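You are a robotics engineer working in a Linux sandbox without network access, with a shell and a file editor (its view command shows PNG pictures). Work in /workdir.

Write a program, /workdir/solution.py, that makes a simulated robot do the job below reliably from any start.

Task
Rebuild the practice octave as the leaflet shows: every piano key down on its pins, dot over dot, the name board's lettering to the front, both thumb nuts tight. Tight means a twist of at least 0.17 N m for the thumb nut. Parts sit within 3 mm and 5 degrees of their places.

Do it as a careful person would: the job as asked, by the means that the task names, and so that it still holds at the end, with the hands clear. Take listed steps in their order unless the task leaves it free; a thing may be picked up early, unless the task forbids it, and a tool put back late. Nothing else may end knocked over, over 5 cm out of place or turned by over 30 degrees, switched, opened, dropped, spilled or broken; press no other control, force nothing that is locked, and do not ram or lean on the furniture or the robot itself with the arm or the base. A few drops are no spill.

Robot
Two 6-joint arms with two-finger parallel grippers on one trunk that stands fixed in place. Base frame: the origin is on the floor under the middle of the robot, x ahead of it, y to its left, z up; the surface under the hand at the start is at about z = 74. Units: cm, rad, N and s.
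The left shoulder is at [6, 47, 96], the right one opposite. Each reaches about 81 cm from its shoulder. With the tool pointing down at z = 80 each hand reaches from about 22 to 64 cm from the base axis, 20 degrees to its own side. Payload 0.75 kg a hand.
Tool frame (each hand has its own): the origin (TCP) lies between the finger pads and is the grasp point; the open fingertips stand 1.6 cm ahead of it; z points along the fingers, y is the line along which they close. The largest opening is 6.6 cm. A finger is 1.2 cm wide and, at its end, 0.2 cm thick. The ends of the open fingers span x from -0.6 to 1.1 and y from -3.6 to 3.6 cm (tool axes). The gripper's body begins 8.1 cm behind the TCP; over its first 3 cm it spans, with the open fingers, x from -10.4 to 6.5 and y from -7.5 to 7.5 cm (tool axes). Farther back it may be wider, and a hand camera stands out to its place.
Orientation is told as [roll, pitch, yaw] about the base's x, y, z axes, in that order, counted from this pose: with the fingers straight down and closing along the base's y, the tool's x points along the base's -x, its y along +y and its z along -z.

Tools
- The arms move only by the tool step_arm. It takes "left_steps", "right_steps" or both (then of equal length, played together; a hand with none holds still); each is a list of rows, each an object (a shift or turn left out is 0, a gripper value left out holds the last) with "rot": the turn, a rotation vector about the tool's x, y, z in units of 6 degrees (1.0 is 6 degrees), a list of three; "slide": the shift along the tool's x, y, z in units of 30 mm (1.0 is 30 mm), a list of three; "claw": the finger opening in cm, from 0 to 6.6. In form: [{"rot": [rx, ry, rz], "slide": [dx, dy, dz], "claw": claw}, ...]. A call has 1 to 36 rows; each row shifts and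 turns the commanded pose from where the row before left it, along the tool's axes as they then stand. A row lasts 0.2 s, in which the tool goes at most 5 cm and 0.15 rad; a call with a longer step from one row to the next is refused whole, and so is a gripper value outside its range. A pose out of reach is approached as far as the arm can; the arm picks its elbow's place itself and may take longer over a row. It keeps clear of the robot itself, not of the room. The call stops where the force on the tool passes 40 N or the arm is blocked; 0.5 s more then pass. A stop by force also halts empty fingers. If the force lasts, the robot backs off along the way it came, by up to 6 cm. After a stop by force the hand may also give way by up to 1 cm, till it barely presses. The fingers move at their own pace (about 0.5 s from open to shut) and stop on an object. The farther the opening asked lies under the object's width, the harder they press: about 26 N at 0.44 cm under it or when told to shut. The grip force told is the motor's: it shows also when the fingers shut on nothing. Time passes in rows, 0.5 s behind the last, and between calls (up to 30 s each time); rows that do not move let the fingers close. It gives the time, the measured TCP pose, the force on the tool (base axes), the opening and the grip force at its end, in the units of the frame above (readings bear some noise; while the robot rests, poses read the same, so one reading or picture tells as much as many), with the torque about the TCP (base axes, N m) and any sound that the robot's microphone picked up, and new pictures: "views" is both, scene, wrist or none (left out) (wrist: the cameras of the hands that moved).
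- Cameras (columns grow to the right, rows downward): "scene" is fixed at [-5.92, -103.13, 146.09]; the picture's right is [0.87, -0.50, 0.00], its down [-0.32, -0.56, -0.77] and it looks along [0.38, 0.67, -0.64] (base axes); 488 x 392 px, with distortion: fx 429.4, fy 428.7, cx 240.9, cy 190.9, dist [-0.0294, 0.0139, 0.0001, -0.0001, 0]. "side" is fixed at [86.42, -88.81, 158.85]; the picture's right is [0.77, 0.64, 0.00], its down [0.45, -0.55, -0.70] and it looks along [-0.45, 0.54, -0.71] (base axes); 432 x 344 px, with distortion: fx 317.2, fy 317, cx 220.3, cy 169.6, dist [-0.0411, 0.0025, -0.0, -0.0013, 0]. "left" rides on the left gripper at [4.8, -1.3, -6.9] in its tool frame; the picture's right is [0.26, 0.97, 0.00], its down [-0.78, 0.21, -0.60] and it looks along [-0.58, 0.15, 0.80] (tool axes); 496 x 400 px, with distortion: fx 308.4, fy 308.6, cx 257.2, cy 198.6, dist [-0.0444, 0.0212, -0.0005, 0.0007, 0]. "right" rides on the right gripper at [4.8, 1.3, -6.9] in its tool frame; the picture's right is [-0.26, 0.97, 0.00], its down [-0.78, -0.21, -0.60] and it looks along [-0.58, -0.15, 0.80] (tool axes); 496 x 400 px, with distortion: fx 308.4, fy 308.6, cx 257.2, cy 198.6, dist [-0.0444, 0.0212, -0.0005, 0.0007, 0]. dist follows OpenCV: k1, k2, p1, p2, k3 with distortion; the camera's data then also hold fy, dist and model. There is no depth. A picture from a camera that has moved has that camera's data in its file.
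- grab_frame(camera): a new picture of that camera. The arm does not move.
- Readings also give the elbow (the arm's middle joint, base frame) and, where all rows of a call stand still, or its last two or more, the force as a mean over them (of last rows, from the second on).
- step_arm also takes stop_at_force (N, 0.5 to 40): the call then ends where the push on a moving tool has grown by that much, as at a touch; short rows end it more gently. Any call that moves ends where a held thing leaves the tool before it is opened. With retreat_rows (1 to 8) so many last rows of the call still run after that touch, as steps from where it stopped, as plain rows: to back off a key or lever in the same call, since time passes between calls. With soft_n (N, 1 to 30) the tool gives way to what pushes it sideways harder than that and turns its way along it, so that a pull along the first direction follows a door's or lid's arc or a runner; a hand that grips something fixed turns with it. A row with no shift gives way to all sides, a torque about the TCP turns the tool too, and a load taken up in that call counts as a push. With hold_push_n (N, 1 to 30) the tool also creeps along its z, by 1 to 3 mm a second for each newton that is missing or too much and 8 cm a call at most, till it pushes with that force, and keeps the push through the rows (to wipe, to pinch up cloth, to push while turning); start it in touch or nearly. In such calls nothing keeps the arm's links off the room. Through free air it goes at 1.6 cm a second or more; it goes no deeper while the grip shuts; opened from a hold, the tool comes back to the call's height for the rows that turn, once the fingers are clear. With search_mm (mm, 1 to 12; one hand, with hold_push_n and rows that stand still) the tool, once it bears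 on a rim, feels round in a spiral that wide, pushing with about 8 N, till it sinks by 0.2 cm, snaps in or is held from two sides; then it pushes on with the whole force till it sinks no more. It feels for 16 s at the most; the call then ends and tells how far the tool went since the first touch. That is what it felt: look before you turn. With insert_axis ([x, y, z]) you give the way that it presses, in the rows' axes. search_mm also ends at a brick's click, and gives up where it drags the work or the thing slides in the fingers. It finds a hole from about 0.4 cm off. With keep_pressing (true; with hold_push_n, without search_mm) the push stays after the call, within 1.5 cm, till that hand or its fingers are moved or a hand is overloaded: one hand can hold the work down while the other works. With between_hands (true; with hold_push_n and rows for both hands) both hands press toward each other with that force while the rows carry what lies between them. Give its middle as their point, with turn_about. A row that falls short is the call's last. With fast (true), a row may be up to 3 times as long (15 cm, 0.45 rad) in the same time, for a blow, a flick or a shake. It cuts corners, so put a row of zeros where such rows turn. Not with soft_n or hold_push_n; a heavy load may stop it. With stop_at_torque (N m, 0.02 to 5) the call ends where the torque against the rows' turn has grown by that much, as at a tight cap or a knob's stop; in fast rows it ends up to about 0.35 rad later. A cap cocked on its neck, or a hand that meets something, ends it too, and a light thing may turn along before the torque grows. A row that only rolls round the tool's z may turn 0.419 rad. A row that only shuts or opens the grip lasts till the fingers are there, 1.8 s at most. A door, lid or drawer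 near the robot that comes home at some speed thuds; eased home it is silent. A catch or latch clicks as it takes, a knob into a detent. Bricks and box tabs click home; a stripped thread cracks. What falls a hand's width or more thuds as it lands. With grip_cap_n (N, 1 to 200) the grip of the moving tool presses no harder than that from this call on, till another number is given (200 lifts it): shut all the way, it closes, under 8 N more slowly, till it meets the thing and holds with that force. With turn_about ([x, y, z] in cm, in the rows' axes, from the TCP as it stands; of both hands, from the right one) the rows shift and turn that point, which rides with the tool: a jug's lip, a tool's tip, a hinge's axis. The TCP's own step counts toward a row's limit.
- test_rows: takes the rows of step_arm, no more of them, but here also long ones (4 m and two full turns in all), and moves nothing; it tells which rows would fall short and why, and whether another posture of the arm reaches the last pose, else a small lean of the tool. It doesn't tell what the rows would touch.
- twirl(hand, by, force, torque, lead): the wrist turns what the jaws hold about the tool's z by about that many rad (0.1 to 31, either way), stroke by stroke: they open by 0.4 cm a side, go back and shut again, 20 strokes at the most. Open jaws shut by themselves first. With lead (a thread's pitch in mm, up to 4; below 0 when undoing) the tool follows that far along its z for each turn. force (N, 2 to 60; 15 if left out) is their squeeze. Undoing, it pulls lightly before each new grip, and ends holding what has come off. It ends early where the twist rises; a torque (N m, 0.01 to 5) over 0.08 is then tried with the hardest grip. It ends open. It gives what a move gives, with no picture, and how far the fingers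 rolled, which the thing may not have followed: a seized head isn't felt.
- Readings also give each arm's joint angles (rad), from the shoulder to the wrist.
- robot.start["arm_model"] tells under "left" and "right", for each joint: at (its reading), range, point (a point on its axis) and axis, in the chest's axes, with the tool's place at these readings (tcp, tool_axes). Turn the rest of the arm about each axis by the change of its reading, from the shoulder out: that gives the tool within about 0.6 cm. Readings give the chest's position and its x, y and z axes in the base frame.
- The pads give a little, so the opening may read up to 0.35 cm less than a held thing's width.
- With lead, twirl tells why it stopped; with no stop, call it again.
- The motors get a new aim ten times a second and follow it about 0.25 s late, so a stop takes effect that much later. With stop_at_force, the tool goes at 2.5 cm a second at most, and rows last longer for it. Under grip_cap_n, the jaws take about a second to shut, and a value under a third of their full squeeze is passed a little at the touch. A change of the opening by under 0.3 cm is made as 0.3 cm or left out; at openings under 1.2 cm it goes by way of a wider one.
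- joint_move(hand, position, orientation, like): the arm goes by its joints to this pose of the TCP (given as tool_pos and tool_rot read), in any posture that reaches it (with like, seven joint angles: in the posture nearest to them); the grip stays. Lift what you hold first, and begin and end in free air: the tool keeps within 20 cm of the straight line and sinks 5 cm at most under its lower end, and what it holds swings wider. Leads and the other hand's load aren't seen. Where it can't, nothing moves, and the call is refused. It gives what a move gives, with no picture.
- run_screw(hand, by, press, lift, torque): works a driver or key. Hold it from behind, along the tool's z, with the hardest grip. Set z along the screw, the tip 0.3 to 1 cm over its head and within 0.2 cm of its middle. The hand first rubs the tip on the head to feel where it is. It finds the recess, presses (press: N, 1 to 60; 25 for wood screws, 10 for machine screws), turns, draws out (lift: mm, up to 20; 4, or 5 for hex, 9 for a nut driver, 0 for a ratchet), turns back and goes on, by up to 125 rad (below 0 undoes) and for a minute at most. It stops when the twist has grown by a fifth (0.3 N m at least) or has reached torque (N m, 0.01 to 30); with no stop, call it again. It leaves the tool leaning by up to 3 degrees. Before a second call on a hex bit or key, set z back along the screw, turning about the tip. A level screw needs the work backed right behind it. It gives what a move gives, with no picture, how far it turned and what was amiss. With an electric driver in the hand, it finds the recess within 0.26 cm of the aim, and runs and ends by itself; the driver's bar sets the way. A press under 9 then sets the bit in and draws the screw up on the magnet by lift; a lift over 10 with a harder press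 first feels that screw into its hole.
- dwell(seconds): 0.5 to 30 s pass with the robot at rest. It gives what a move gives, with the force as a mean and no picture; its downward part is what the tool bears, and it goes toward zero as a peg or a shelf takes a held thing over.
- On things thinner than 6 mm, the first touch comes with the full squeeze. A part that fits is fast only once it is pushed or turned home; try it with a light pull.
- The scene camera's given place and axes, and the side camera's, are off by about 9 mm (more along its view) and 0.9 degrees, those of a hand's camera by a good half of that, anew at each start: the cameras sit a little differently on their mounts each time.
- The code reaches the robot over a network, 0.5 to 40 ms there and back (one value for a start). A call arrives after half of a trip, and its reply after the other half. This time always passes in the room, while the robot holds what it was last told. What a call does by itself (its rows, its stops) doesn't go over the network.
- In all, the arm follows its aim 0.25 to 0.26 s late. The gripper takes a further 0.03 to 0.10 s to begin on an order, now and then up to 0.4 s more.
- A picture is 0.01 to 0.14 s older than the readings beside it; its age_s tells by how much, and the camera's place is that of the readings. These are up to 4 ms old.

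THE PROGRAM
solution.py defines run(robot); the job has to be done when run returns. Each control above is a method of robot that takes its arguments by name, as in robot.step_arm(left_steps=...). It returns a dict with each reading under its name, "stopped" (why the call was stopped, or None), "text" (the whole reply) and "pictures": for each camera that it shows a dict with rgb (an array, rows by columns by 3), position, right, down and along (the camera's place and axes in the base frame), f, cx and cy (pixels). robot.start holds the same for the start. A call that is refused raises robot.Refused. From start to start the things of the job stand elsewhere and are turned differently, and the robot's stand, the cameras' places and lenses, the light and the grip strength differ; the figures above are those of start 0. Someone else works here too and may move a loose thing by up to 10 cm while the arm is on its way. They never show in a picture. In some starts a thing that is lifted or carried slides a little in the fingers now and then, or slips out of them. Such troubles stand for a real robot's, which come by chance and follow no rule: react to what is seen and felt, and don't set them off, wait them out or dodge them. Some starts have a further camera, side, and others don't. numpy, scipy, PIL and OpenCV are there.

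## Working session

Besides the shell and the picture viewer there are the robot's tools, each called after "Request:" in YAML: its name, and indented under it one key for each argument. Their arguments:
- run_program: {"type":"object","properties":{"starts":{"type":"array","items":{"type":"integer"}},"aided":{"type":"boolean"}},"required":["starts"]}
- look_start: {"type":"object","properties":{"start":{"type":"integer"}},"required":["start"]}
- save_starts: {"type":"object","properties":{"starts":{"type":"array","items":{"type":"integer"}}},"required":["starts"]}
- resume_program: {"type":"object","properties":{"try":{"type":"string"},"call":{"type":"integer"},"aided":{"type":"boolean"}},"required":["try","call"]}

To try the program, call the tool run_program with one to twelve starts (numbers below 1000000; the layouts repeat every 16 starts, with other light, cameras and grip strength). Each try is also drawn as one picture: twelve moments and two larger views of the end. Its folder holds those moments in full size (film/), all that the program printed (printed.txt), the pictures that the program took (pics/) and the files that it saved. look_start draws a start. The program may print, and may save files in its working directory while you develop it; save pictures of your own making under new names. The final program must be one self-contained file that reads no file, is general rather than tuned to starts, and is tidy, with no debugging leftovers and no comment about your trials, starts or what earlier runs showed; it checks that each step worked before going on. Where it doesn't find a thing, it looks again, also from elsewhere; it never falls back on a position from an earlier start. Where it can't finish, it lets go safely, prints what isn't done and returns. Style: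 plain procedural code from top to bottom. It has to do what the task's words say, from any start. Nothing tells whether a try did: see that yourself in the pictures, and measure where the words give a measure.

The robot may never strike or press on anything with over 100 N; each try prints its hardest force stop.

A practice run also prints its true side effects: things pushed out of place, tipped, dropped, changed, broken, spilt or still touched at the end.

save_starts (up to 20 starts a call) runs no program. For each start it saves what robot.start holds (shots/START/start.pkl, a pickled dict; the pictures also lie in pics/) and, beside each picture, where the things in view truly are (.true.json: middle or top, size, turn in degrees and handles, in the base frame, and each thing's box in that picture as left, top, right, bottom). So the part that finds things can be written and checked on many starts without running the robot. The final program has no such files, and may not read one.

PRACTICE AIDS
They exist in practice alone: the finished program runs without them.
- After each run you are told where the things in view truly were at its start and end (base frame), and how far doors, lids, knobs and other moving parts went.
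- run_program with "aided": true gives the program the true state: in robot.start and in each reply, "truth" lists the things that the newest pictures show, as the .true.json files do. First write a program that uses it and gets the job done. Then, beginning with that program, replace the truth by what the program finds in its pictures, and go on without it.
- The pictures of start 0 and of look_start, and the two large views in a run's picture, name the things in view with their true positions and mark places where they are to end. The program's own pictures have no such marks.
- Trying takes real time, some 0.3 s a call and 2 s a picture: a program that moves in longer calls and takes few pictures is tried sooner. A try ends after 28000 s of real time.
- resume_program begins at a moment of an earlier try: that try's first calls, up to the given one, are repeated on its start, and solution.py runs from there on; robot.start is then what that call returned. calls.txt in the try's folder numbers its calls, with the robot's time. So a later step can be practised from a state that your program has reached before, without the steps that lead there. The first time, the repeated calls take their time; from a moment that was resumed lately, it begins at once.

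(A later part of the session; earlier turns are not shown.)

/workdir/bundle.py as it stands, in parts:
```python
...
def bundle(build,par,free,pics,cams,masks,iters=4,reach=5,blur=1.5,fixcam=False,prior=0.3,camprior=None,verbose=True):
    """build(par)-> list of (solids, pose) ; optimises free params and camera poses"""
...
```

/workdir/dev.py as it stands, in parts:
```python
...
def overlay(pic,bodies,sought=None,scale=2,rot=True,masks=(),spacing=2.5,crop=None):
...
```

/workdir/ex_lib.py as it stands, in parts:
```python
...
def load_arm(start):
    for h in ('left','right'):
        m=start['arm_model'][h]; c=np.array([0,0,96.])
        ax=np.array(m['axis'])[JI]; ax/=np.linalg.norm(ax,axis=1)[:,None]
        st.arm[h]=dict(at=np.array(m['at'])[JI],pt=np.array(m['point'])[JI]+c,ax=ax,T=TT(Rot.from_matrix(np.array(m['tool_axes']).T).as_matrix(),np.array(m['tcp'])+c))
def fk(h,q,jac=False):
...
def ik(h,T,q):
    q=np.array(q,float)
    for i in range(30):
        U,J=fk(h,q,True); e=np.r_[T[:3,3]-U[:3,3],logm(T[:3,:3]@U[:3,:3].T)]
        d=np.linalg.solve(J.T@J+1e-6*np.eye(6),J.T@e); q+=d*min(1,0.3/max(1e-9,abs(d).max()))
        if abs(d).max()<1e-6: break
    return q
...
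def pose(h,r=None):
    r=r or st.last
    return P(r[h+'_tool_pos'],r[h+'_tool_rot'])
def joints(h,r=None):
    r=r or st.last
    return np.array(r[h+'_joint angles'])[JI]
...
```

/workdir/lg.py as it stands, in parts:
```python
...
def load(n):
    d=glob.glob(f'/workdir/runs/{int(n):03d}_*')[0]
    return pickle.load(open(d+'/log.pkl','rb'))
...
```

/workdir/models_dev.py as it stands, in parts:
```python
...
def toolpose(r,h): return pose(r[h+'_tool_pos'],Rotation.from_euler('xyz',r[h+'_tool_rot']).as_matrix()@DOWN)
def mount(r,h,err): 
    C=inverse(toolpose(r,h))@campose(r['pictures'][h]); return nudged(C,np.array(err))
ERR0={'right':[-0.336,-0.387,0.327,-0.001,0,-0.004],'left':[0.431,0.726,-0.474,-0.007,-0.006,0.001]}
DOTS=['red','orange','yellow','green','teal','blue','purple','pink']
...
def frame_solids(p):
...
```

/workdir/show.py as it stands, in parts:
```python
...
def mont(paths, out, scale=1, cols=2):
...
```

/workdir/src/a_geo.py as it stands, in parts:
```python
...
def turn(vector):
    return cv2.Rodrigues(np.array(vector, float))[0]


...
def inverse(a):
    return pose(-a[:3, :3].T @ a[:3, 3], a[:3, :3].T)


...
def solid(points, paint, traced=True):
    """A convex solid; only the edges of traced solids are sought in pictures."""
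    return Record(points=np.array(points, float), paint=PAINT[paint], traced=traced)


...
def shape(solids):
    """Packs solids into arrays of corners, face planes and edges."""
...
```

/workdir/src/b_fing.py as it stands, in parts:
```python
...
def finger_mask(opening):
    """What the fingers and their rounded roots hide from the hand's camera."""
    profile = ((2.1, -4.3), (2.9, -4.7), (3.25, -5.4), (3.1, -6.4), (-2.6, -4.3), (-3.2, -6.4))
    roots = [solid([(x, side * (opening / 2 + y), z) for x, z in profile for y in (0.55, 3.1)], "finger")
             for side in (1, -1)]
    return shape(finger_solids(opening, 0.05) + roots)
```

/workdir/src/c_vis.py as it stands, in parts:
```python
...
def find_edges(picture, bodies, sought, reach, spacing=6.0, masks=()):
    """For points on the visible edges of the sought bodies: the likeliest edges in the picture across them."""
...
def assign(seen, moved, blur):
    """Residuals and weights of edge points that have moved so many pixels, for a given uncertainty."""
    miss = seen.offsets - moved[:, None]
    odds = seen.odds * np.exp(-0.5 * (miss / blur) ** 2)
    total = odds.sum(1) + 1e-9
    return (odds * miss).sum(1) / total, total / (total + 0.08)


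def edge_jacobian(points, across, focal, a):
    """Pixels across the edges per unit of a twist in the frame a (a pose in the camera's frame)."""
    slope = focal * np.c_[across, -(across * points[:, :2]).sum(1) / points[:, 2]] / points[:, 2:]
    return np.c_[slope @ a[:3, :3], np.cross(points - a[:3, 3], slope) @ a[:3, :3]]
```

View /workdir/tmp/a.png

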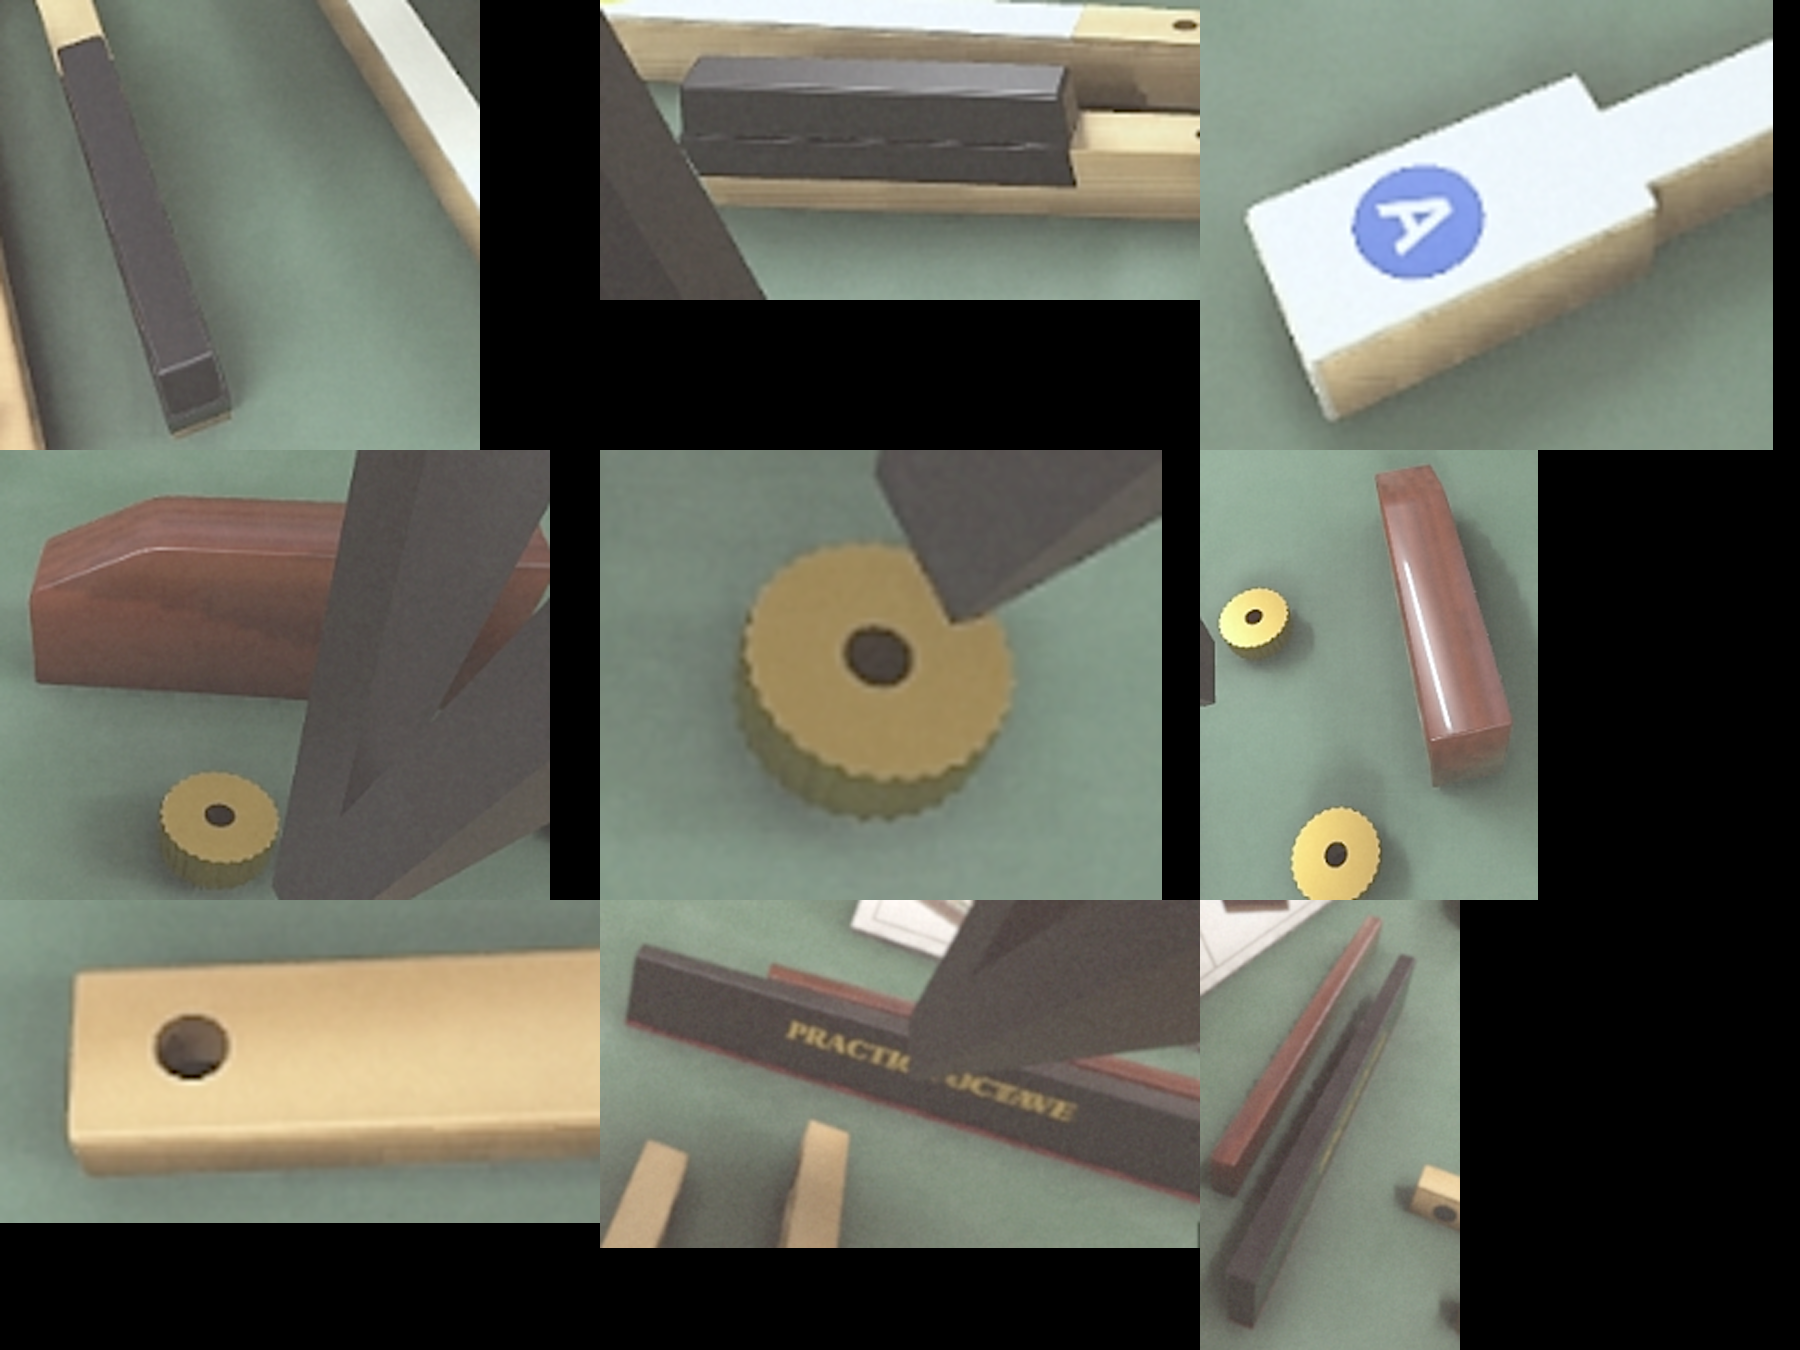

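```bash
cd /workdir && cat fit_kin2.py; cat > fit_parts.py <<'EOF'
from models_dev import *
import ex_lib as E
s,L=load(5); E.load_arm(s)
FF=pickle.load(open('tmp/ff3.pkl','rb')); FF=FF[0] if isinstance(FF,tuple) else FF
print(type(FF)); 
EOF
python fit_parts.py; python -c "
import pickle; d=pickle.load(open('/workdir/tmp/ff3.pkl','rb')); print(d[0] if isinstance(d,tuple) else d)"
```

```text
from models_dev import *
import ex_lib as xl
from scipy.optimize import least_squares
s,L=load(4); h='right'; xl.load_arm(s)
D,M,FW=pickle.load(open('tmp/kin.pkl','rb'))
def true(x,d):
    return pose([x[0],x[1],74],turn([0,0,x[2]]))@d['C']@inverse(M@twist(x[3:9]))
def res(x):
    return np.r_[np.concatenate([gap(xl.fk(h,d['q']+x[9:15]),true(x,d))/[.1,.1,.1,.005,.005,.005] for d in D]),x[3:9]/[.03,.03,.03,.005,.005,.005],x[9:15]/0.03]
r=least_squares(res,np.r_[FW[:2,3],0.05,np.zeros(12)]); x=r.x; print(x)
for d in D[:44]:
    dq=xl.ik(h,true(x,d),d['q'])-d['q']
    print(d['q'].round(2),gap(d['T'],true(x,d)).round(3),(dq*1000).round(0),((d['qc']-d['q'])*1000).round(0))
<class 'list'>
[array([[ 4.12469908e-02,  8.91137928e-01,  4.51853825e-01,
        -1.41369297e+00],
       [ 9.99115918e-01, -4.04658827e-02, -1.13971421e-02,
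         1.89392332e+00],
       [ 8.12823824e-03,  4.51924447e-01, -8.92019185e-01,
         3.12790650e+01],
       [ 0.00000000e+00,  0.00000000e+00,  0.00000000e+00,
         1.00000000e+00]]), array([[ 3.04862125e-01,  8.28563919e-01,  4.69617841e-01,
        -1.24719129e+00],
       [ 9.52259492e-01, -2.73548581e-01, -1.35547166e-01,
         3.22460239e+00],
       [ 1.61538024e-02,  4.88521244e-01, -8.72402458e-01,
         2.55913323e+01],
       [ 0.00000000e+00,  0.00000000e+00,  0.00000000e+00,
         1.00000000e+00]]), array([[ 0.31343342,  0.77429468,  0.54975199, -3.871303  ],
       [ 0.94884746, -0.27856103, -0.14863462,  8.23228583],
       [ 0.03805249,  0.56821783, -0.82199787, 19.09753261],
       [ 0.        ,  0.        ,  0.        ,  1.        ]]), array([[ 2.67211181e-02,  8.17952170e-01,  5.74665319e-01,
        -4.09956318e+00],
       [ 9.99214219e-01, -3.86893983e-02,  8.60667246e-03,
        -3.84759642e+00],
       [ 2.92733018e-02,  5.73983778e-01, -8.18343263e-01,
         1.84491038e+01],
       [ 0.00000000e+00,  0.00000000e+00,  0.00000000e+00,
         1.00000000e+00]]), array([[ 0.0205706 ,  0.81611224,  0.5775272 ,  3.88889967],
       [ 0.99884537, -0.04185901,  0.02357431,  7.56647597],
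       [ 0.043414  ,  0.57637543, -0.81603099, 18.87024044],
       [ 0.        ,  0.        ,  0.        ,  1.        ]]), array([[ 0.31233215,  0.77792088,  0.54524099,  5.11400391],
       [ 0.94951642, -0.27343386, -0.15379366, -2.81616966],
       [ 0.02944805,  0.56574997, -0.82405084, 18.20220045],
       [ 0.        ,  0.        ,  0.        ,  1.        ]]), array([[ 1.39038562e-02,  8.35130369e-01,  5.49876304e-01,
         1.22989001e+01],
       [ 9.97598609e-01, -4.89025186e-02,  4.90465047e-02,
         6.89375566e+00],
       [ 6.78505618e-02,  5.47873901e-01, -8.33804828e-01,
         2.08978657e+01],
       [ 0.00000000e+00,  0.00000000e+00,  0.00000000e+00,
         1.00000000e+00]]), array([[ 0.31031936,  0.77671372,  0.54810372, 12.17143546],
       [ 0.95008469, -0.27296881, -0.15108645, -3.85639106],
       [ 0.0322643 ,  0.56763   , -0.82265132, 18.91344639],
       [ 0.        ,  0.        ,  0.        ,  1.        ]]), array([[ 0.08121278,  0.98023467,  0.18040088, 13.16231625],
       [ 0.9944461 , -0.0675342 , -0.08072229,  2.48283615],
       [-0.06694356,  0.18595463, -0.98027518, 29.15215091],
       [ 0.        ,  0.        ,  0.        ,  1.        ]]), array([[ -0.7660157 ,   0.52639671,   0.36895318,   1.88421147],
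       [  0.64164406,   0.59140025,   0.48840418, -14.39652722],
       [  0.03889535,   0.61086189,  -0.7907812 ,  19.06956299],
       [  0.        ,   0.        ,   0.        ,   1.        ]]), array([[-9.81329565e-01,  1.52233775e-01,  1.17546429e-01,
         1.35895180e+01],
       [ 1.92229682e-01,  7.56204415e-01,  6.25461935e-01,
        -1.75079634e+01],
       [ 6.32730269e-03,  6.36380201e-01, -7.71349600e-01,
         1.91237481e+01],
       [ 0.00000000e+00,  0.00000000e+00,  0.00000000e+00,
         1.00000000e+00]]), array([[-9.77868239e-01, -1.67408680e-01, -1.25491197e-01,
         2.34297528e+01],
       [-2.08968470e-01,  7.51994487e-01,  6.25169153e-01,
        -1.54263866e+01],
       [-1.02900543e-02,  6.37556763e-01, -7.70334660e-01,
         1.91431432e+01],
       [ 0.00000000e+00,  0.00000000e+00,  0.00000000e+00,
         1.00000000e+00]]), array([[ -0.98378111,   0.15567256,   0.08911102,  12.21330763],
       [  0.17681285,   0.75797042,   0.62786786, -13.53189851],
       [  0.03019828,   0.63344052,  -0.7732019 ,  28.75312639],
       [  0.        ,   0.        ,   0.        ,   1.        ]]), array([[-9.81440906e-01,  1.58644158e-01,  1.07730125e-01,
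         2.99605963e+00],
       [ 1.90898553e-01,  7.54925669e-01,  6.27411330e-01,
        -6.32917162e+00],
       [ 1.82069054e-02,  6.36332669e-01, -7.71199872e-01,
         1.85940000e+01],
       [ 0.00000000e+00,  0.00000000e+00,  0.00000000e+00,
         1.00000000e+00]]), array([[-0.98255302,  0.15837437,  0.09750444, 15.56410335],
       [ 0.1843051 ,  0.75889318,  0.62459009, -1.60825281],
       [ 0.02492361,  0.63166344, -0.77484199, 20.40716442],
       [ 0.        ,  0.        ,  0.        ,  1.        ]]), array([[-0.34696912, -0.7463667 , -0.56793414, 29.57510864],
       [-0.93697816,  0.24935657,  0.24473093, -0.43886176],
       [-0.04104091,  0.61705596, -0.78584833, 20.47886747],
       [ 0.        ,  0.        ,  0.        ,  1.        ]]), array([[-1.46036132e-01, -7.67298089e-01, -6.24441423e-01,
         3.08045793e+01],
       [-9.88931202e-01,  9.64854514e-02,  1.12719276e-01,
         4.24570660e-01],
       [-2.62397722e-02,  6.33990694e-01, -7.72895384e-01,
         2.66247981e+01],
       [ 0.00000000e+00,  0.00000000e+00,  0.00000000e+00,
         1.00000000e+00]]), array([[-3.43543221e-01, -7.29545657e-01, -5.91389203e-01,
         2.09767647e+01],
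       [-9.39076588e-01,  2.59721447e-01,  2.25122037e-01,
         5.70015004e+00],
       [-1.06403449e-02,  6.32698905e-01, -7.74324789e-01,
         1.94901235e+01],
       [ 0.00000000e+00,  0.00000000e+00,  0.00000000e+00,
         1.00000000e+00]]), array([[-0.16440547, -0.77680766, -0.6078986 , 18.93979818],
       [-0.98588673,  0.10966712,  0.12649299, -3.38242687],
       [-0.03159424,  0.6201153 , -0.78387424, 19.76975711],
       [ 0.        ,  0.        ,  0.        ,  1.        ]]), array([[-0.92801284,  0.32375325,  0.18432581, 11.04432608],
       [ 0.36860755,  0.72616182,  0.58035979, -2.51487729],
       [ 0.05404301,  0.60652522, -0.79322538, 27.32360243],
       [ 0.        ,  0.        ,  0.        ,  1.        ]]), array([[ 3.02296867e-01,  7.87899511e-01,  5.36498802e-01,
         7.95589034e+00],
       [ 9.53010687e-01, -2.61435934e-01, -1.53042094e-01,
         3.01915975e+00],
       [ 1.96782744e-02,  5.57553237e-01, -8.29907919e-01,
         2.78510063e+01],
       [ 0.00000000e+00,  0.00000000e+00,  0.00000000e+00,
         1.00000000e+00]]), array([[ 9.99037981e-01, -1.60597570e-02, -4.08068178e-02,
         1.43902145e+01],
       [-3.61807707e-02, -8.27669448e-01, -5.60048423e-01,
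         1.81955495e+01],
       [-2.47803148e-02,  5.60986068e-01, -8.27454269e-01,
         2.09706276e+01],
       [ 0.00000000e+00,  0.00000000e+00,  0.00000000e+00,
         1.00000000e+00]]), array([[ 0.96996673,  0.21323132,  0.11703397,  3.21181209],
       [ 0.24162494, -0.78935799, -0.56438581, 17.24793908],
       [-0.02796303,  0.57571379, -0.81717299, 17.79208019],
       [ 0.        ,  0.        ,  0.        ,  1.        ]]), array([[ 0.94454962, -0.25322189, -0.20905667, 21.46200926],
       [-0.32684532, -0.78626593, -0.5243644 , 17.1403648 ],
       [-0.03159359,  0.56361739, -0.82543157, 20.86798673],
       [ 0.        ,  0.        ,  0.        ,  1.        ]]), array([[ 9.98440824e-01, -1.14809097e-02, -5.46269999e-02,
         1.24871322e+01],
       [-4.06468914e-02, -8.20274402e-01, -5.70524089e-01,
         1.76104697e+01],
       [-3.82589941e-02,  5.71854960e-01, -8.19462113e-01,
         2.85814643e+01],
       [ 0.00000000e+00,  0.00000000e+00,  0.00000000e+00,
         1.00000000e+00]]), array([[ 3.17484004e-01,  7.79419900e-01,  5.40100478e-01,
         4.12202734e+00],
       [ 9.48017158e-01, -2.73871572e-01, -1.62042682e-01,
         3.30270286e+00],
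       [ 2.16188759e-02,  5.63470479e-01, -8.25853282e-01,
         2.41802029e+01],
       [ 0.00000000e+00,  0.00000000e+00,  0.00000000e+00,
         1.00000000e+00]])]
```

```bash
cd /workdir && cat > fit_parts.py <<'EOF'
from models_dev import *
import ex_lib as xl
s,L=load(5); xl.load_arm(s)
FF=[d for d in pickle.load(open('tmp/ff3.pkl','rb')) if isinstance(d,dict)][0]
print({k:round(float(v),3) for k,v in FF.items()})
OFF={'right':np.array([0,.003,-.002,.053,-.012,.014]),'left':np.zeros(6)}
def cam_of(r,h):
    T=toolpose(r,h); q=xl.ik(h,T,xl.joints(h,r)); return xl.fk(h,q+OFF[h])@mount(r,h,ERR0[h])
BY=[8.701,5.872,3.053,1.674,-1.015,-3.700,-6.380,-8.233]
P=dict(H=1.8,hw=1.11,hl=4.5,L=26,wl=13.2,dx=2.0,dr=.75,hx=15.2,hr=.22,th=.05,ldx=24.9,ldr=.5,
  bw=.6,bL=21.3,bl=8.5,bz=.7,bH=3.0,btw=.45,btx=.5,btb=.05,bbw=.55,bbx=.1,bhx=10.5,bh=1.8,
  cw=1.2,cl=6,ch=4.4,cs=3.0,cf=3.0,sw=.55,sl=11.95,sH=2.2,nw=.45,nl=11,nH=3.5,nf=.15,rl=11.9,rw=1.0,rH=.8,rhx=10.743,rhr=.33,ur=1.1,uH=1.0,uhr=.27)
for i,c in enumerate(DOTS):
    y=BY[i]-(3.5-i)*2.35; w=1.11-abs(y) if c in('red','yellow','green','purple','pink') else .6
    P[c+'_y']=y; P[c+'_w']=w
def white(p,c):
    y,w,H=p[c+'_y'],p[c+'_w'],p['H']; z=H-p['th']; ys=(y-w,y+w)
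    if c=='pink': S=[box((0,p['L']),(-p['hw'],p['hw']),(0,z),'wood'),box((0,p['wl']),(-p['hw'],p['hw']),(z,H),'white')]
    else: S=[box((0,p['hl']),(-p['hw'],p['hw']),(0,z),'wood'),box((p['hl'],p['L']),ys,(0,z),'wood'),box((0,p['hl']),(-p['hw'],p['hw']),(z,H),'white'),box((p['hl'],p['wl']),ys,(z,H),'white')]
    return S+[rod(p['dx'],0,p['dr'],(H-.02,H+.005),c,16),rod(p['hx'],y,p['hr'],(z-.02,z+.005),'hole')]
def black(p):
    w=p['bw']; h=p['bh']
    top=[(x,g*p['bbw'],h) for x in (p['bbx'],p['bl']) for g in (1,-1)]+[(x,g*p['btw'],p['bH']) for x in (p['btx'],p['bl']-p['btb']) for g in (1,-1)]
    return [box((0,p['bl']),(-w,w),(0,p['bz']),'wood'),box((p['bl'],p['bL']),(-w,w),(0,h),'wood'),box((0,p['bl']),(-w,w),(p['bz'],h),'black'),solid(top,'black'),rod(p['bhx'],0,p['hr'],(h-.02,h+.005),'hole')]
def cheek(p):
    l=p['cl']; return [solid([(x,g*p['cw'],z) for g in (1,-1) for x,z in ((-l,0),(l,0),(l,p['ch']),(-l+p['cs'],p['ch']),(-l,p['cf']))],'mahogany')]
def strip(p): return [box((-p['sl'],p['sl']),(-p['sw'],p['sw']),(0,p['sH']),'mahogany')]
def name(p): return [box((-p['nl'],p['nl']),(-p['nw'],p['nw']),(0,p['nH']),'black')]
def rail(p): return [box((-p['rl'],p['rl']),(-p['rw'],p['rw']),(0,p['rH']),'board')]+[rod(g*p['rhx'],0,p['rhr'],(p['rH']-.02,p['rH']+.005),'hole') for g in (1,-1)]
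def nut(p): return [rod(0,0,p['ur'],(0,p['uH']),'brass',16),rod(0,0,p['uhr'],(p['uH']-.02,p['uH']+.005),'hole')]
def front(c,yaw,half):
    a=np.radians(yaw+90); return (c[0]-half*np.cos(a),c[1]-half*np.sin(a),a)
items={'red':front((34.3,-47),-85,13),'orange':front((37.2,6.7),-91,13),'yellow':front((32.8,-57.8),-92,13),'green':front((33,-7),-89,13),'teal':front((33.5,16.4),-92,13),'blue':front((33.9,-71.8),-61,13),'purple':front((29,.6),-91,13),'pink':front((34.5,-52.1),-90,13),
 'k0':front((36.6,11),-90,10.65),'k1':front((34.3,-3.2),-90,10.65),'k2':front((34.1,-39.8),-89,10.65),'k3':front((36,-62.2),-90,10.65),'k4':front((34.1,22.9),-80,10.65),
 'c0':(54.9,-34.6,np.radians(104)),'c1':(62,-51.5,np.radians(260)),'s0':(58,-2.3,np.radians(-88)),'n0':(55,3,np.radians(-88)),'r0':(50,-55,1.6),'u0':(57,-48,0),'u1':(57,-55,0),'f0':(21.34,-24.59,0.02)}
for k,v in items.items():
    for a,b in zip('xya',v): P[f'{k}.{a}']=b
def solids(p,k):
    if k in DOTS: return white(p,k)
    return {'k':black,'c':cheek,'s':strip,'n':name,'r':rail,'u':nut,'f':lambda p:frame_solids(FF)}[k[0]](p)
def build_for(keys): return lambda p:[(solids(p,k),pose([p[k+'.x'],p[k+'.y'],74],turn([0,0,p[k+'.a']]))) for k in keys]
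V={h:[e['r'] for e in L if e['tag']==h[0].upper()] for h in ('right','left')}
def ground(r,h,C,uv,z):
    p=r['pictures'][h]; u,v=495-uv[0],399-uv[1]
    f=cv2.undistortPoints(np.array([[[u,v]]],float),np.array([[p['f'],0,p['cx']],[0,p['fy'],p['cy']],[0,0,1]]),np.array(p['dist']))[0,0]
    d=C[:3,:3]@np.r_[f,1]; return C[:3,3]+d*(z-C[2,3])/d[2]
def masks_of(r,h): return [(finger_mask(r[h+'_grip_width']),inverse(mount(r,h,ERR0[h])))]
if __name__=='__main__':
    r=V['right'][2]; C=cam_of(r,'right')
    for uv,z in (((132,148),74.8),((341,92),74.8),((166,101),75),((245,77),75)): print(ground(r,'right',C,uv,z))
    r=V['left'][8]; C=cam_of(r,'left')
    for uv,z in (((180,70),74),((372,112),74),((466,104),74)): print(ground(r,'left',C,uv,z))
    ims=[]
    for h,i in (('right',2),('right',7),('left',8),('left',5)):
        r=V[h][i]; C=cam_of(r,h); ims.append(overlay(r['pictures'][h],[(shape(so),inverse(C)@a) for so,a in build_for(items)(P)],masks=masks_of(r,h),scale=2))
    mont(ims,'tmp/a.png',0.9,2)
EOF
python fit_parts.py
```

```text
{'W': 11.881, 'Lb': 26.489, 'T': 1.386, 'pitch': 2.35, 'dx': 0.996, 'dr': 0.794, 'wx': 3.0, 'wr': 0.704, 'fh': 0.083, 'bx': 6.799, 'br': 0.601, 'b0': 7.285, 'b1': 4.464, 'b2': 0.335, 'b3': -2.351, 'b4': -5.037, 'fpr': 0.171, 'fph': 1.295, 'bph': 1.304, 'rx': 15.184, 'rw': 0.446, 'ry': 9.331, 'rh': 1.153, 'pr': 0.177, 'ph': 3.746, 'd1': 2.801, 'd2': 9.799, 'dy': 10.736, 'dwr': 0.304, 'dh': 0.913, 'sx': -0.799, 'sy': 7.988, 'sr': 0.199, 'sh': 0.647, 'px0': 12.116, 'px1': 14.258, 'py0': 9.574, 'py1': 11.908, 'pz': 5.775, 'pzs': 3.233, 'pw': 0.483, 'pwy': 0.687, 'qx0': 19.801, 'qx1': 22.144, 'qy0': 9.566, 'qy1': 11.906, 'qz': 3.891, 'stx': 20.975, 'sty': 10.743, 'str': 0.267, 'sth': 2.138, 'kx0': 23.234, 'kx1': 25.537, 'ky': 9.416, 'kz': 1.031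, 'kz2': 1.047, 'kin': 0.03, 'p0': 8.701, 'p1': 7.284, 'p2': 5.872, 'p3': 4.463, 'p4': 3.053, 'p5': 1.674, 'p6': 0.33, 'p7': -1.015, 'p8': -2.356, 'p9': -3.7, 'p10': -5.041, 'p11': -6.38, 'p12': -8.233, 'L0': -1.364}
[ 50.843 -44.044  74.8  ]
[ 51.574 -66.008  74.8  ]
[ 56.598 -48.249  75.   ]
[ 57.688 -57.4    75.   ]
[60.011 14.69  74.   ]
[ 57.367 -10.114  74.   ]
[ 62.223 -21.303  74.   ]
```

View /workdir/tmp/a.png

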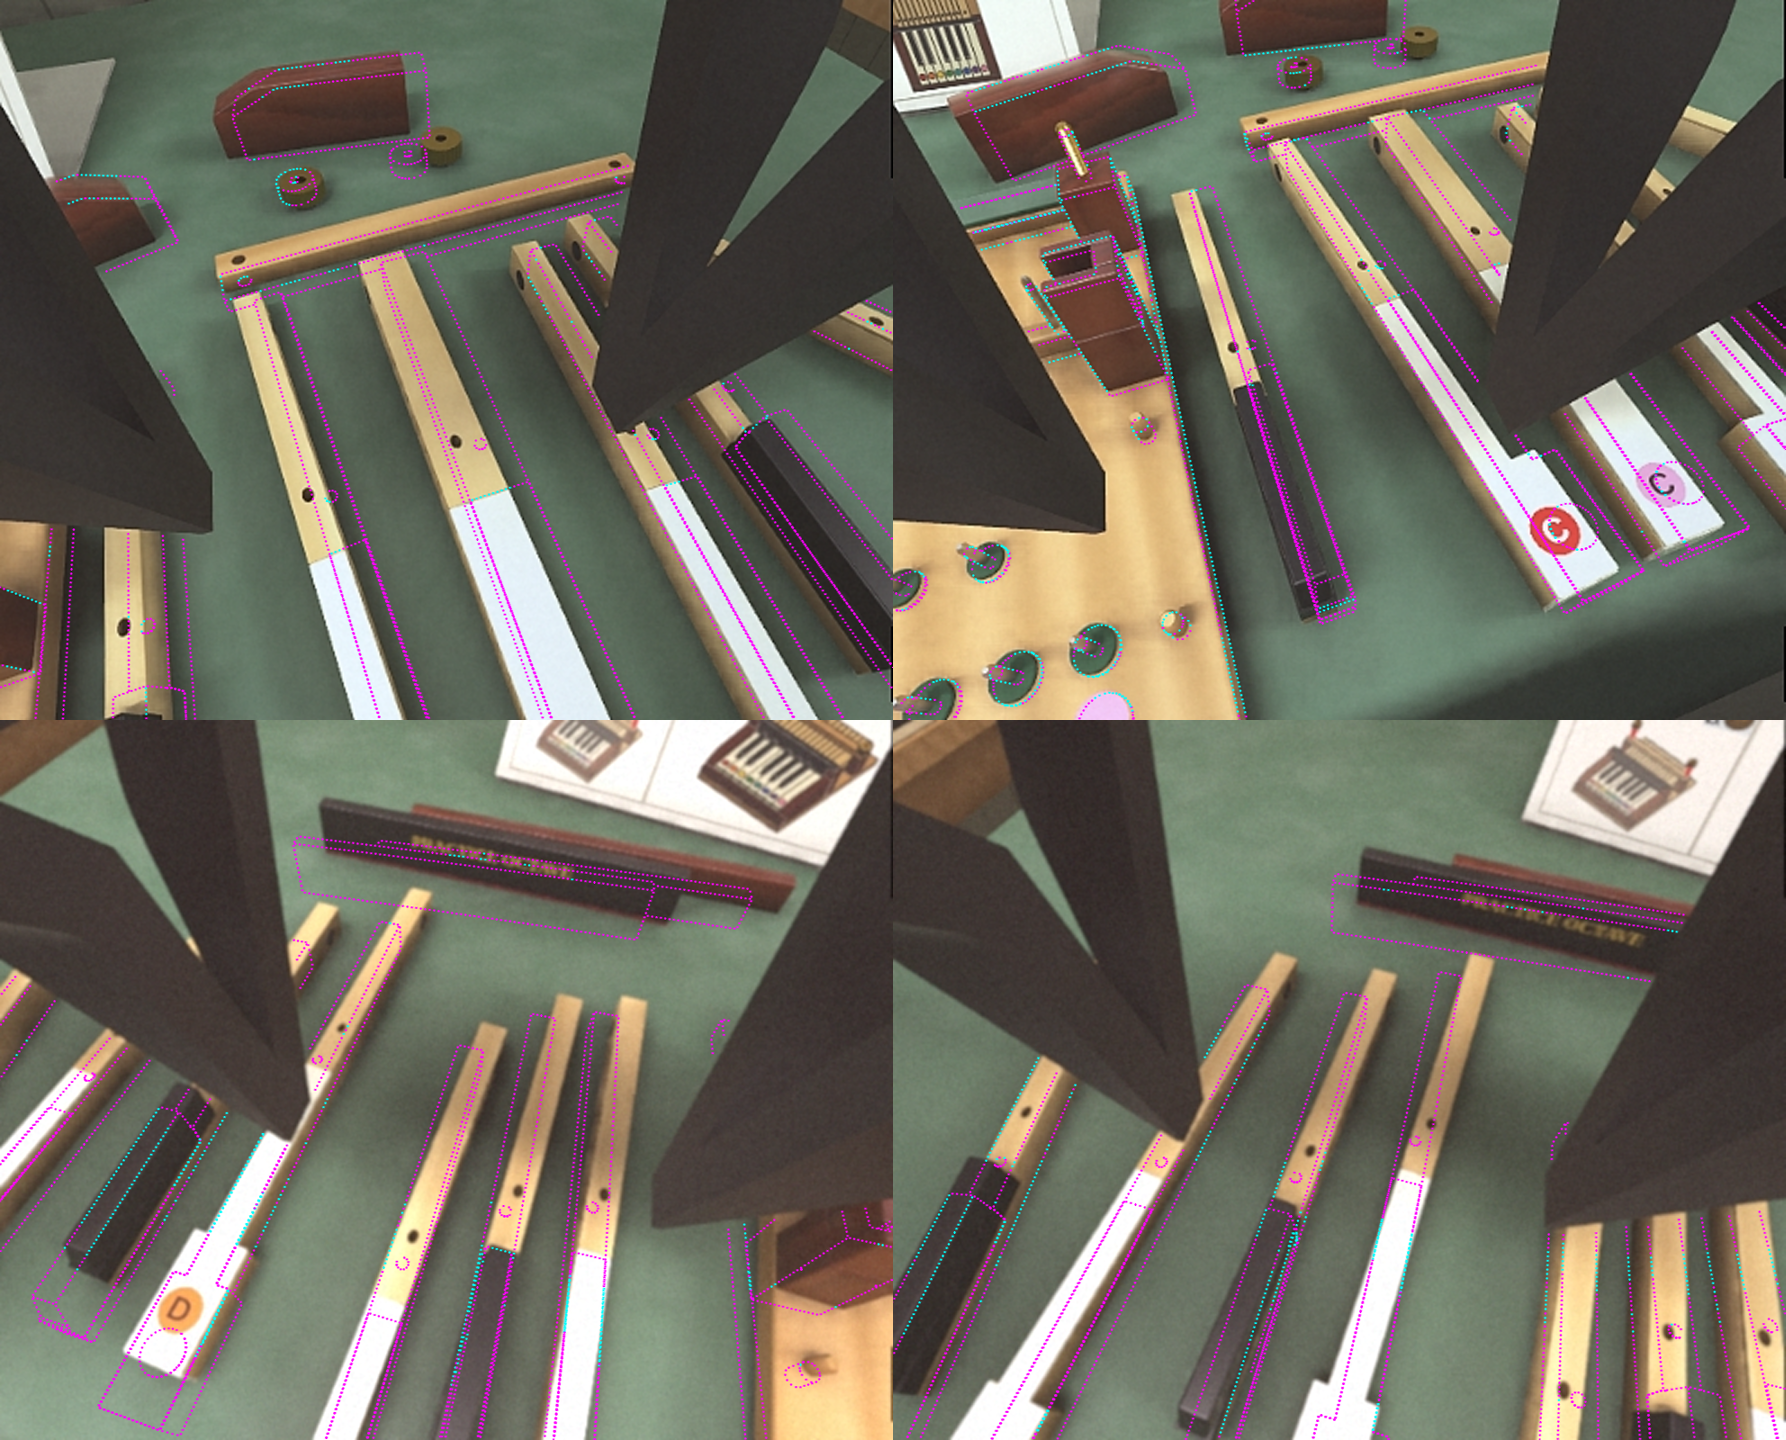

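```bash
cd /workdir && cat > fit_parts2.py <<'EOF'
from fit_parts import *
from scipy.optimize import least_squares
KR=['red','yellow','blue','pink','k2','k3']; KL=['orange','green','teal','purple','k0','k1','k4']
def fit_off(h,idx,keys,sched):
    B=[(shape(so),a) for so,a in build_for(keys)(P)]
    for reach,blur in sched:
        data=[]
        for i in idx:
            r=V[h][i]; T=toolpose(r,h); q=xl.ik(h,T,xl.joints(h,r)); U,J=xl.fk(h,q+OFF[h],True); C=U@mount(r,h,ERR0[h])
            s=find_edges(r['pictures'][h],[(f,inverse(C)@a) for f,a in B],range(len(B)),reach,masks=masks_of(r,h))
            if not len(s.flat): continue
            Jw=-edge_jacobian(s.points,s.across,308,inverse(C)@pose(U[:3,3]))
            data.append((s,Jw@J))
        x=np.zeros(6)
        for b in np.geomspace(blur,blur/2,8):
            H=np.eye(6)/0.03**2; g=-H@(x+OFF[h]); ws=[]
            for s,J in data:
                r,w=assign(s,J@x,b); ws.append(w.mean()); w=w/b**2/30; H=H+(J.T*w)@J; g=g+(J.T*w)@r
            x+=np.linalg.solve(H,g)
        OFF[h]=OFF[h]+x; print(h,OFF[h],np.mean(ws))
S=((40,20),(30,14),(20,8),(12,5),(8,3))
OFF['right'][0]=0.025
fit_off('right',range(18),KR,S[2:]); 
fit_off('left',[0,10],KL,S);fit_off('left',range(15),KL,S[1:])
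# rough starts
r=V['right'][2]; C=cam_of(r,'right'); g=[ground(r,'right',C,uv,z) for uv,z in (((132,144),74.8),((341,91),74.8),((166,101),75),((245,77),75))]
P['r0.x'],P['r0.y']=(g[0]+g[1])[:2]/2; P['r0.a']=np.arctan2(*(g[0]-g[1])[1::-1]); P['u0.x'],P['u0.y']=g[2][:2]; P['u1.x'],P['u1.y']=g[3][:2]
r=V['left'][8]; C=cam_of(r,'left'); g=[ground(r,'left',C,uv,z) for uv,z in (((180,72),74),((372,113),74))]; print(g)
P['n0.x'],P['n0.y']=(g[0]+g[1])[:2]/2+[.45,0]; P['n0.a']=np.arctan2(*(g[1]-g[0])[1::-1])
a=OFF['right'][0]; c=np.array([6,-47.]); P['f0.x'],P['f0.y']=c+turn([0,0,a])[:2,:2]@(np.array([21.34,-24.59])-c); P['f0.a']+=a
out={}
for h,keys,idx in (('right',KR+['c1','r0','u0','u1','f0'],[i for i in range(29) if i not in(22,27)]),('left',KL+['s0','n0','f0'],range(22))):
    pics=[V[h][i]['pictures'][h] for i in idx]; cams=[cam_of(V[h][i],h) for i in idx]; masks=[masks_of(V[h][i],h) for i in idx]
    B=build_for(keys); poses=[f'{k}.{a}' for k in keys for a in 'xya' if not(k[0]=='u' and a=='a')]
    big={'right':['rl','rw','rH','rhx','ur','uH','cs','cf'],'left':['nl','nw','nH']}[h]
    for reach,blur in ((14,6),(10,4),(7,2.5)): bundle(B,P,poses+big+(['hl','wl','dx','bl','hx','bhx'] if h=='right' else []),pics,cams,masks,iters=2,reach=reach,blur=blur,fixcam=reach>12,prior=0.5)
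    if h=='right': free=[k for k in P if '.' not in k and k[0] not in 'sn' and '_' not in k and k not in('ldx','ldr','L')]
    else: free=['sw','sl','sH','nw','nl','nH']
    free+=[c+e for c in keys if c in DOTS and c!='pink' for e in('_y','_w')]+(['pink_y'] if h=='right' else [])
    sd=bundle(B,P,poses+free,pics,cams,masks,iters=5,reach=4,blur=1.2); pp({k:P[k] for k in free+poses},sd)
    out[h]=(idx,cams)
pickle.dump((P,out,OFF),open('tmp/parts.pkl','wb'))
ims=[]
for h,i in (('right',2),('right',13),('right',20),('left',8)):
    r=V[h][i]; C=out[h][1][list(out[h][0]).index(i)]; ims.append(overlay(r['pictures'][h],[(shape(so),inverse(C)@a) for so,a in build_for(items)(P)],masks=masks_of(r,h),scale=2))
mont(ims,'tmp/a.png',0.95,2)
EOF
time python fit_parts2.py | tail -n +2
```

```text
right [-0.006  0.006 -0.005  0.037 -0.008  0.029] 0.39122597577309903
right [-0.016  0.008 -0.006  0.041 -0.008  0.025] 0.5762884000986989
right [-0.016  0.009 -0.006  0.041 -0.007  0.025] 0.5232748259863633
left [-0.014 -0.012  0.001  0.048  0.014  0.019] 0.5525216221947258
left [-0.026 -0.008  0.002  0.065  0.014  0.021] 0.6048401143768452
left [-0.038 -0.004  0.001  0.079  0.014  0.015] 0.5884399725783291
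left [-0.044 -0.003  0.     0.085  0.015  0.012] 0.5664340444892422
left [-0.046 -0.003  0.001  0.088  0.016  0.01 ] 0.5273002955869699
left [-0.032 -0.003  0.002  0.075  0.012  0.029] 0.6010112899153917
left [-0.033 -0.001  0.001  0.077  0.012  0.027] 0.5616899829042102
left [-0.033 -0.     0.     0.078  0.012  0.026] 0.5186620909388973
left [-0.033  0.    -0.001  0.078  0.013  0.026] 0.45352638793603184
[array([54.047, 14.603, 74.   ]), array([54.333, -7.773, 74.   ])]
it 0 rms,w [1.242 0.6  ] maxstep 0.675
it 1 rms,w [1.207 0.604] maxstep 0.068
it 0 rms,w [0.703 0.587] maxstep 0.125
it 1 rms,w [0.699 0.587] maxstep 0.035
it 0 rms,w [0.552 0.561] maxstep 0.039
it 1 rms,w [0.55  0.563] maxstep 0.009
it 0 rms,w [0.328 0.529] maxstep 0.176
it 1 rms,w [0.319 0.531] maxstep 0.04
it 2 rms,w [0.33  0.525] maxstep 0.038
it 3 rms,w [0.319 0.531] maxstep 0.036
it 4 rms,w [0.319 0.531] maxstep 0.014
H=1.665 hw=1.126 hl=4.517 wl=12.788 dx=1.831 dr=0.787 hx=15.235 hr=0.228 th=0.000 bw=0.620 bL=21.262 bl=7.804 bz=0.704 bH=2.813 btw=0.506 btx=0.559 btb=0.015 bbw=0.579 bbx=0.023(0.02) bhx=10.506 bh=1.662 cw=1.183 cl=5.938 ch=4.266 cs=2.970(0.03) cf=2.850(0.02) rl=11.899 rw=0.876 rH=1.074 rhx=10.729 rhr=0.341 ur=1.234 uH=1.325 uhr=0.322 red_y=0.484 red_w=0.634 yellow_y=-0.491 yellow_w=0.638 blue_y=-0.167 blue_w=0.621 pink_y=-0.010(0.02) red.x=21.579(0.03) red.y=-47.983(0.03) red.a=0.078 yellow.x=20.037(0.03) yellow.y=-57.217(0.03) yellow.a=-0.046 blue.x=22.679(0.04) blue.y=-77.989(0.03) blue.a=0.496 pink.x=21.720(0.03) pink.y=-51.998(0.03) pink.a=-0.003 k2.x=23.744(0.03) k2.y=-39.970(0.03) k2.a=0.016 k3.x=25.580(0.03) k3.y=-62.097(0.03) k3.a=-0.010 c1.x=62.179(0.03) c1.y=-51.581(0.05) c1.a=4.548 r0.x=50.713(0.03) r0.y=-56.039(0.04) r0.a=1.571 u0.x=55.882(0.03) u0.y=-49.520(0.04) u1.x=56.696(0.03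) u1.y=-58.331(0.04) f0.x=21.817(0.05) f0.y=-25.064(0.03) f0.a=-0.000
it 0 rms,w [1.44  0.565] maxstep 0.371
it 1 rms,w [1.442 0.566] maxstep 0.009
it 0 rms,w [0.669 0.549] maxstep 0.137
it 1 rms,w [0.657 0.549] maxstep 0.008
it 0 rms,w [0.547 0.521] maxstep 0.038
it 1 rms,w [0.546 0.521] maxstep 0.003
it 0 rms,w [0.375 0.48 ] maxstep 0.193
it 1 rms,w [0.366 0.482] maxstep 0.012
it 2 rms,w [0.366 0.482] maxstep 0.001
it 3 rms,w [0.366 0.482] maxstep 0.0
it 4 rms,w [0.367 0.482] maxstep 0.0
sw=0.539 sl=11.888(0.02) sH=1.994 nw=0.509 nl=11.079 nH=3.191 orange_y=-0.001 orange_w=0.635 green_y=0.494 green_w=0.642 teal_y=0.164 teal_w=0.637 purple_y=-0.494 purple_w=0.635 orange.x=24.218(0.03) orange.y=6.851(0.03) orange.a=-0.014 green.x=20.058(0.03) green.y=-7.214(0.03) green.a=0.021 teal.x=20.477(0.04) teal.y=16.800(0.03) teal.a=-0.036 purple.x=16.041(0.03) purple.y=0.837(0.04) purple.a=-0.016 k0.x=25.964(0.03) k0.y=10.957(0.03) k0.a=-0.000 k1.x=23.785(0.03) k1.y=-3.194(0.03) k1.a=0.003 k4.x=23.572(0.04) k4.y=20.815(0.03) k4.a=0.187 s0.x=57.986(0.03) s0.y=-2.172(0.06) s0.a=-1.529 n0.x=54.613(0.03) n0.y=3.456(0.05) n0.a=-1.546 f0.x=21.699(0.05) f0.y=-25.094(0.03) f0.a=0.002
real	0m26.124s
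user	0m28.023s
sys	0m1.987s
```

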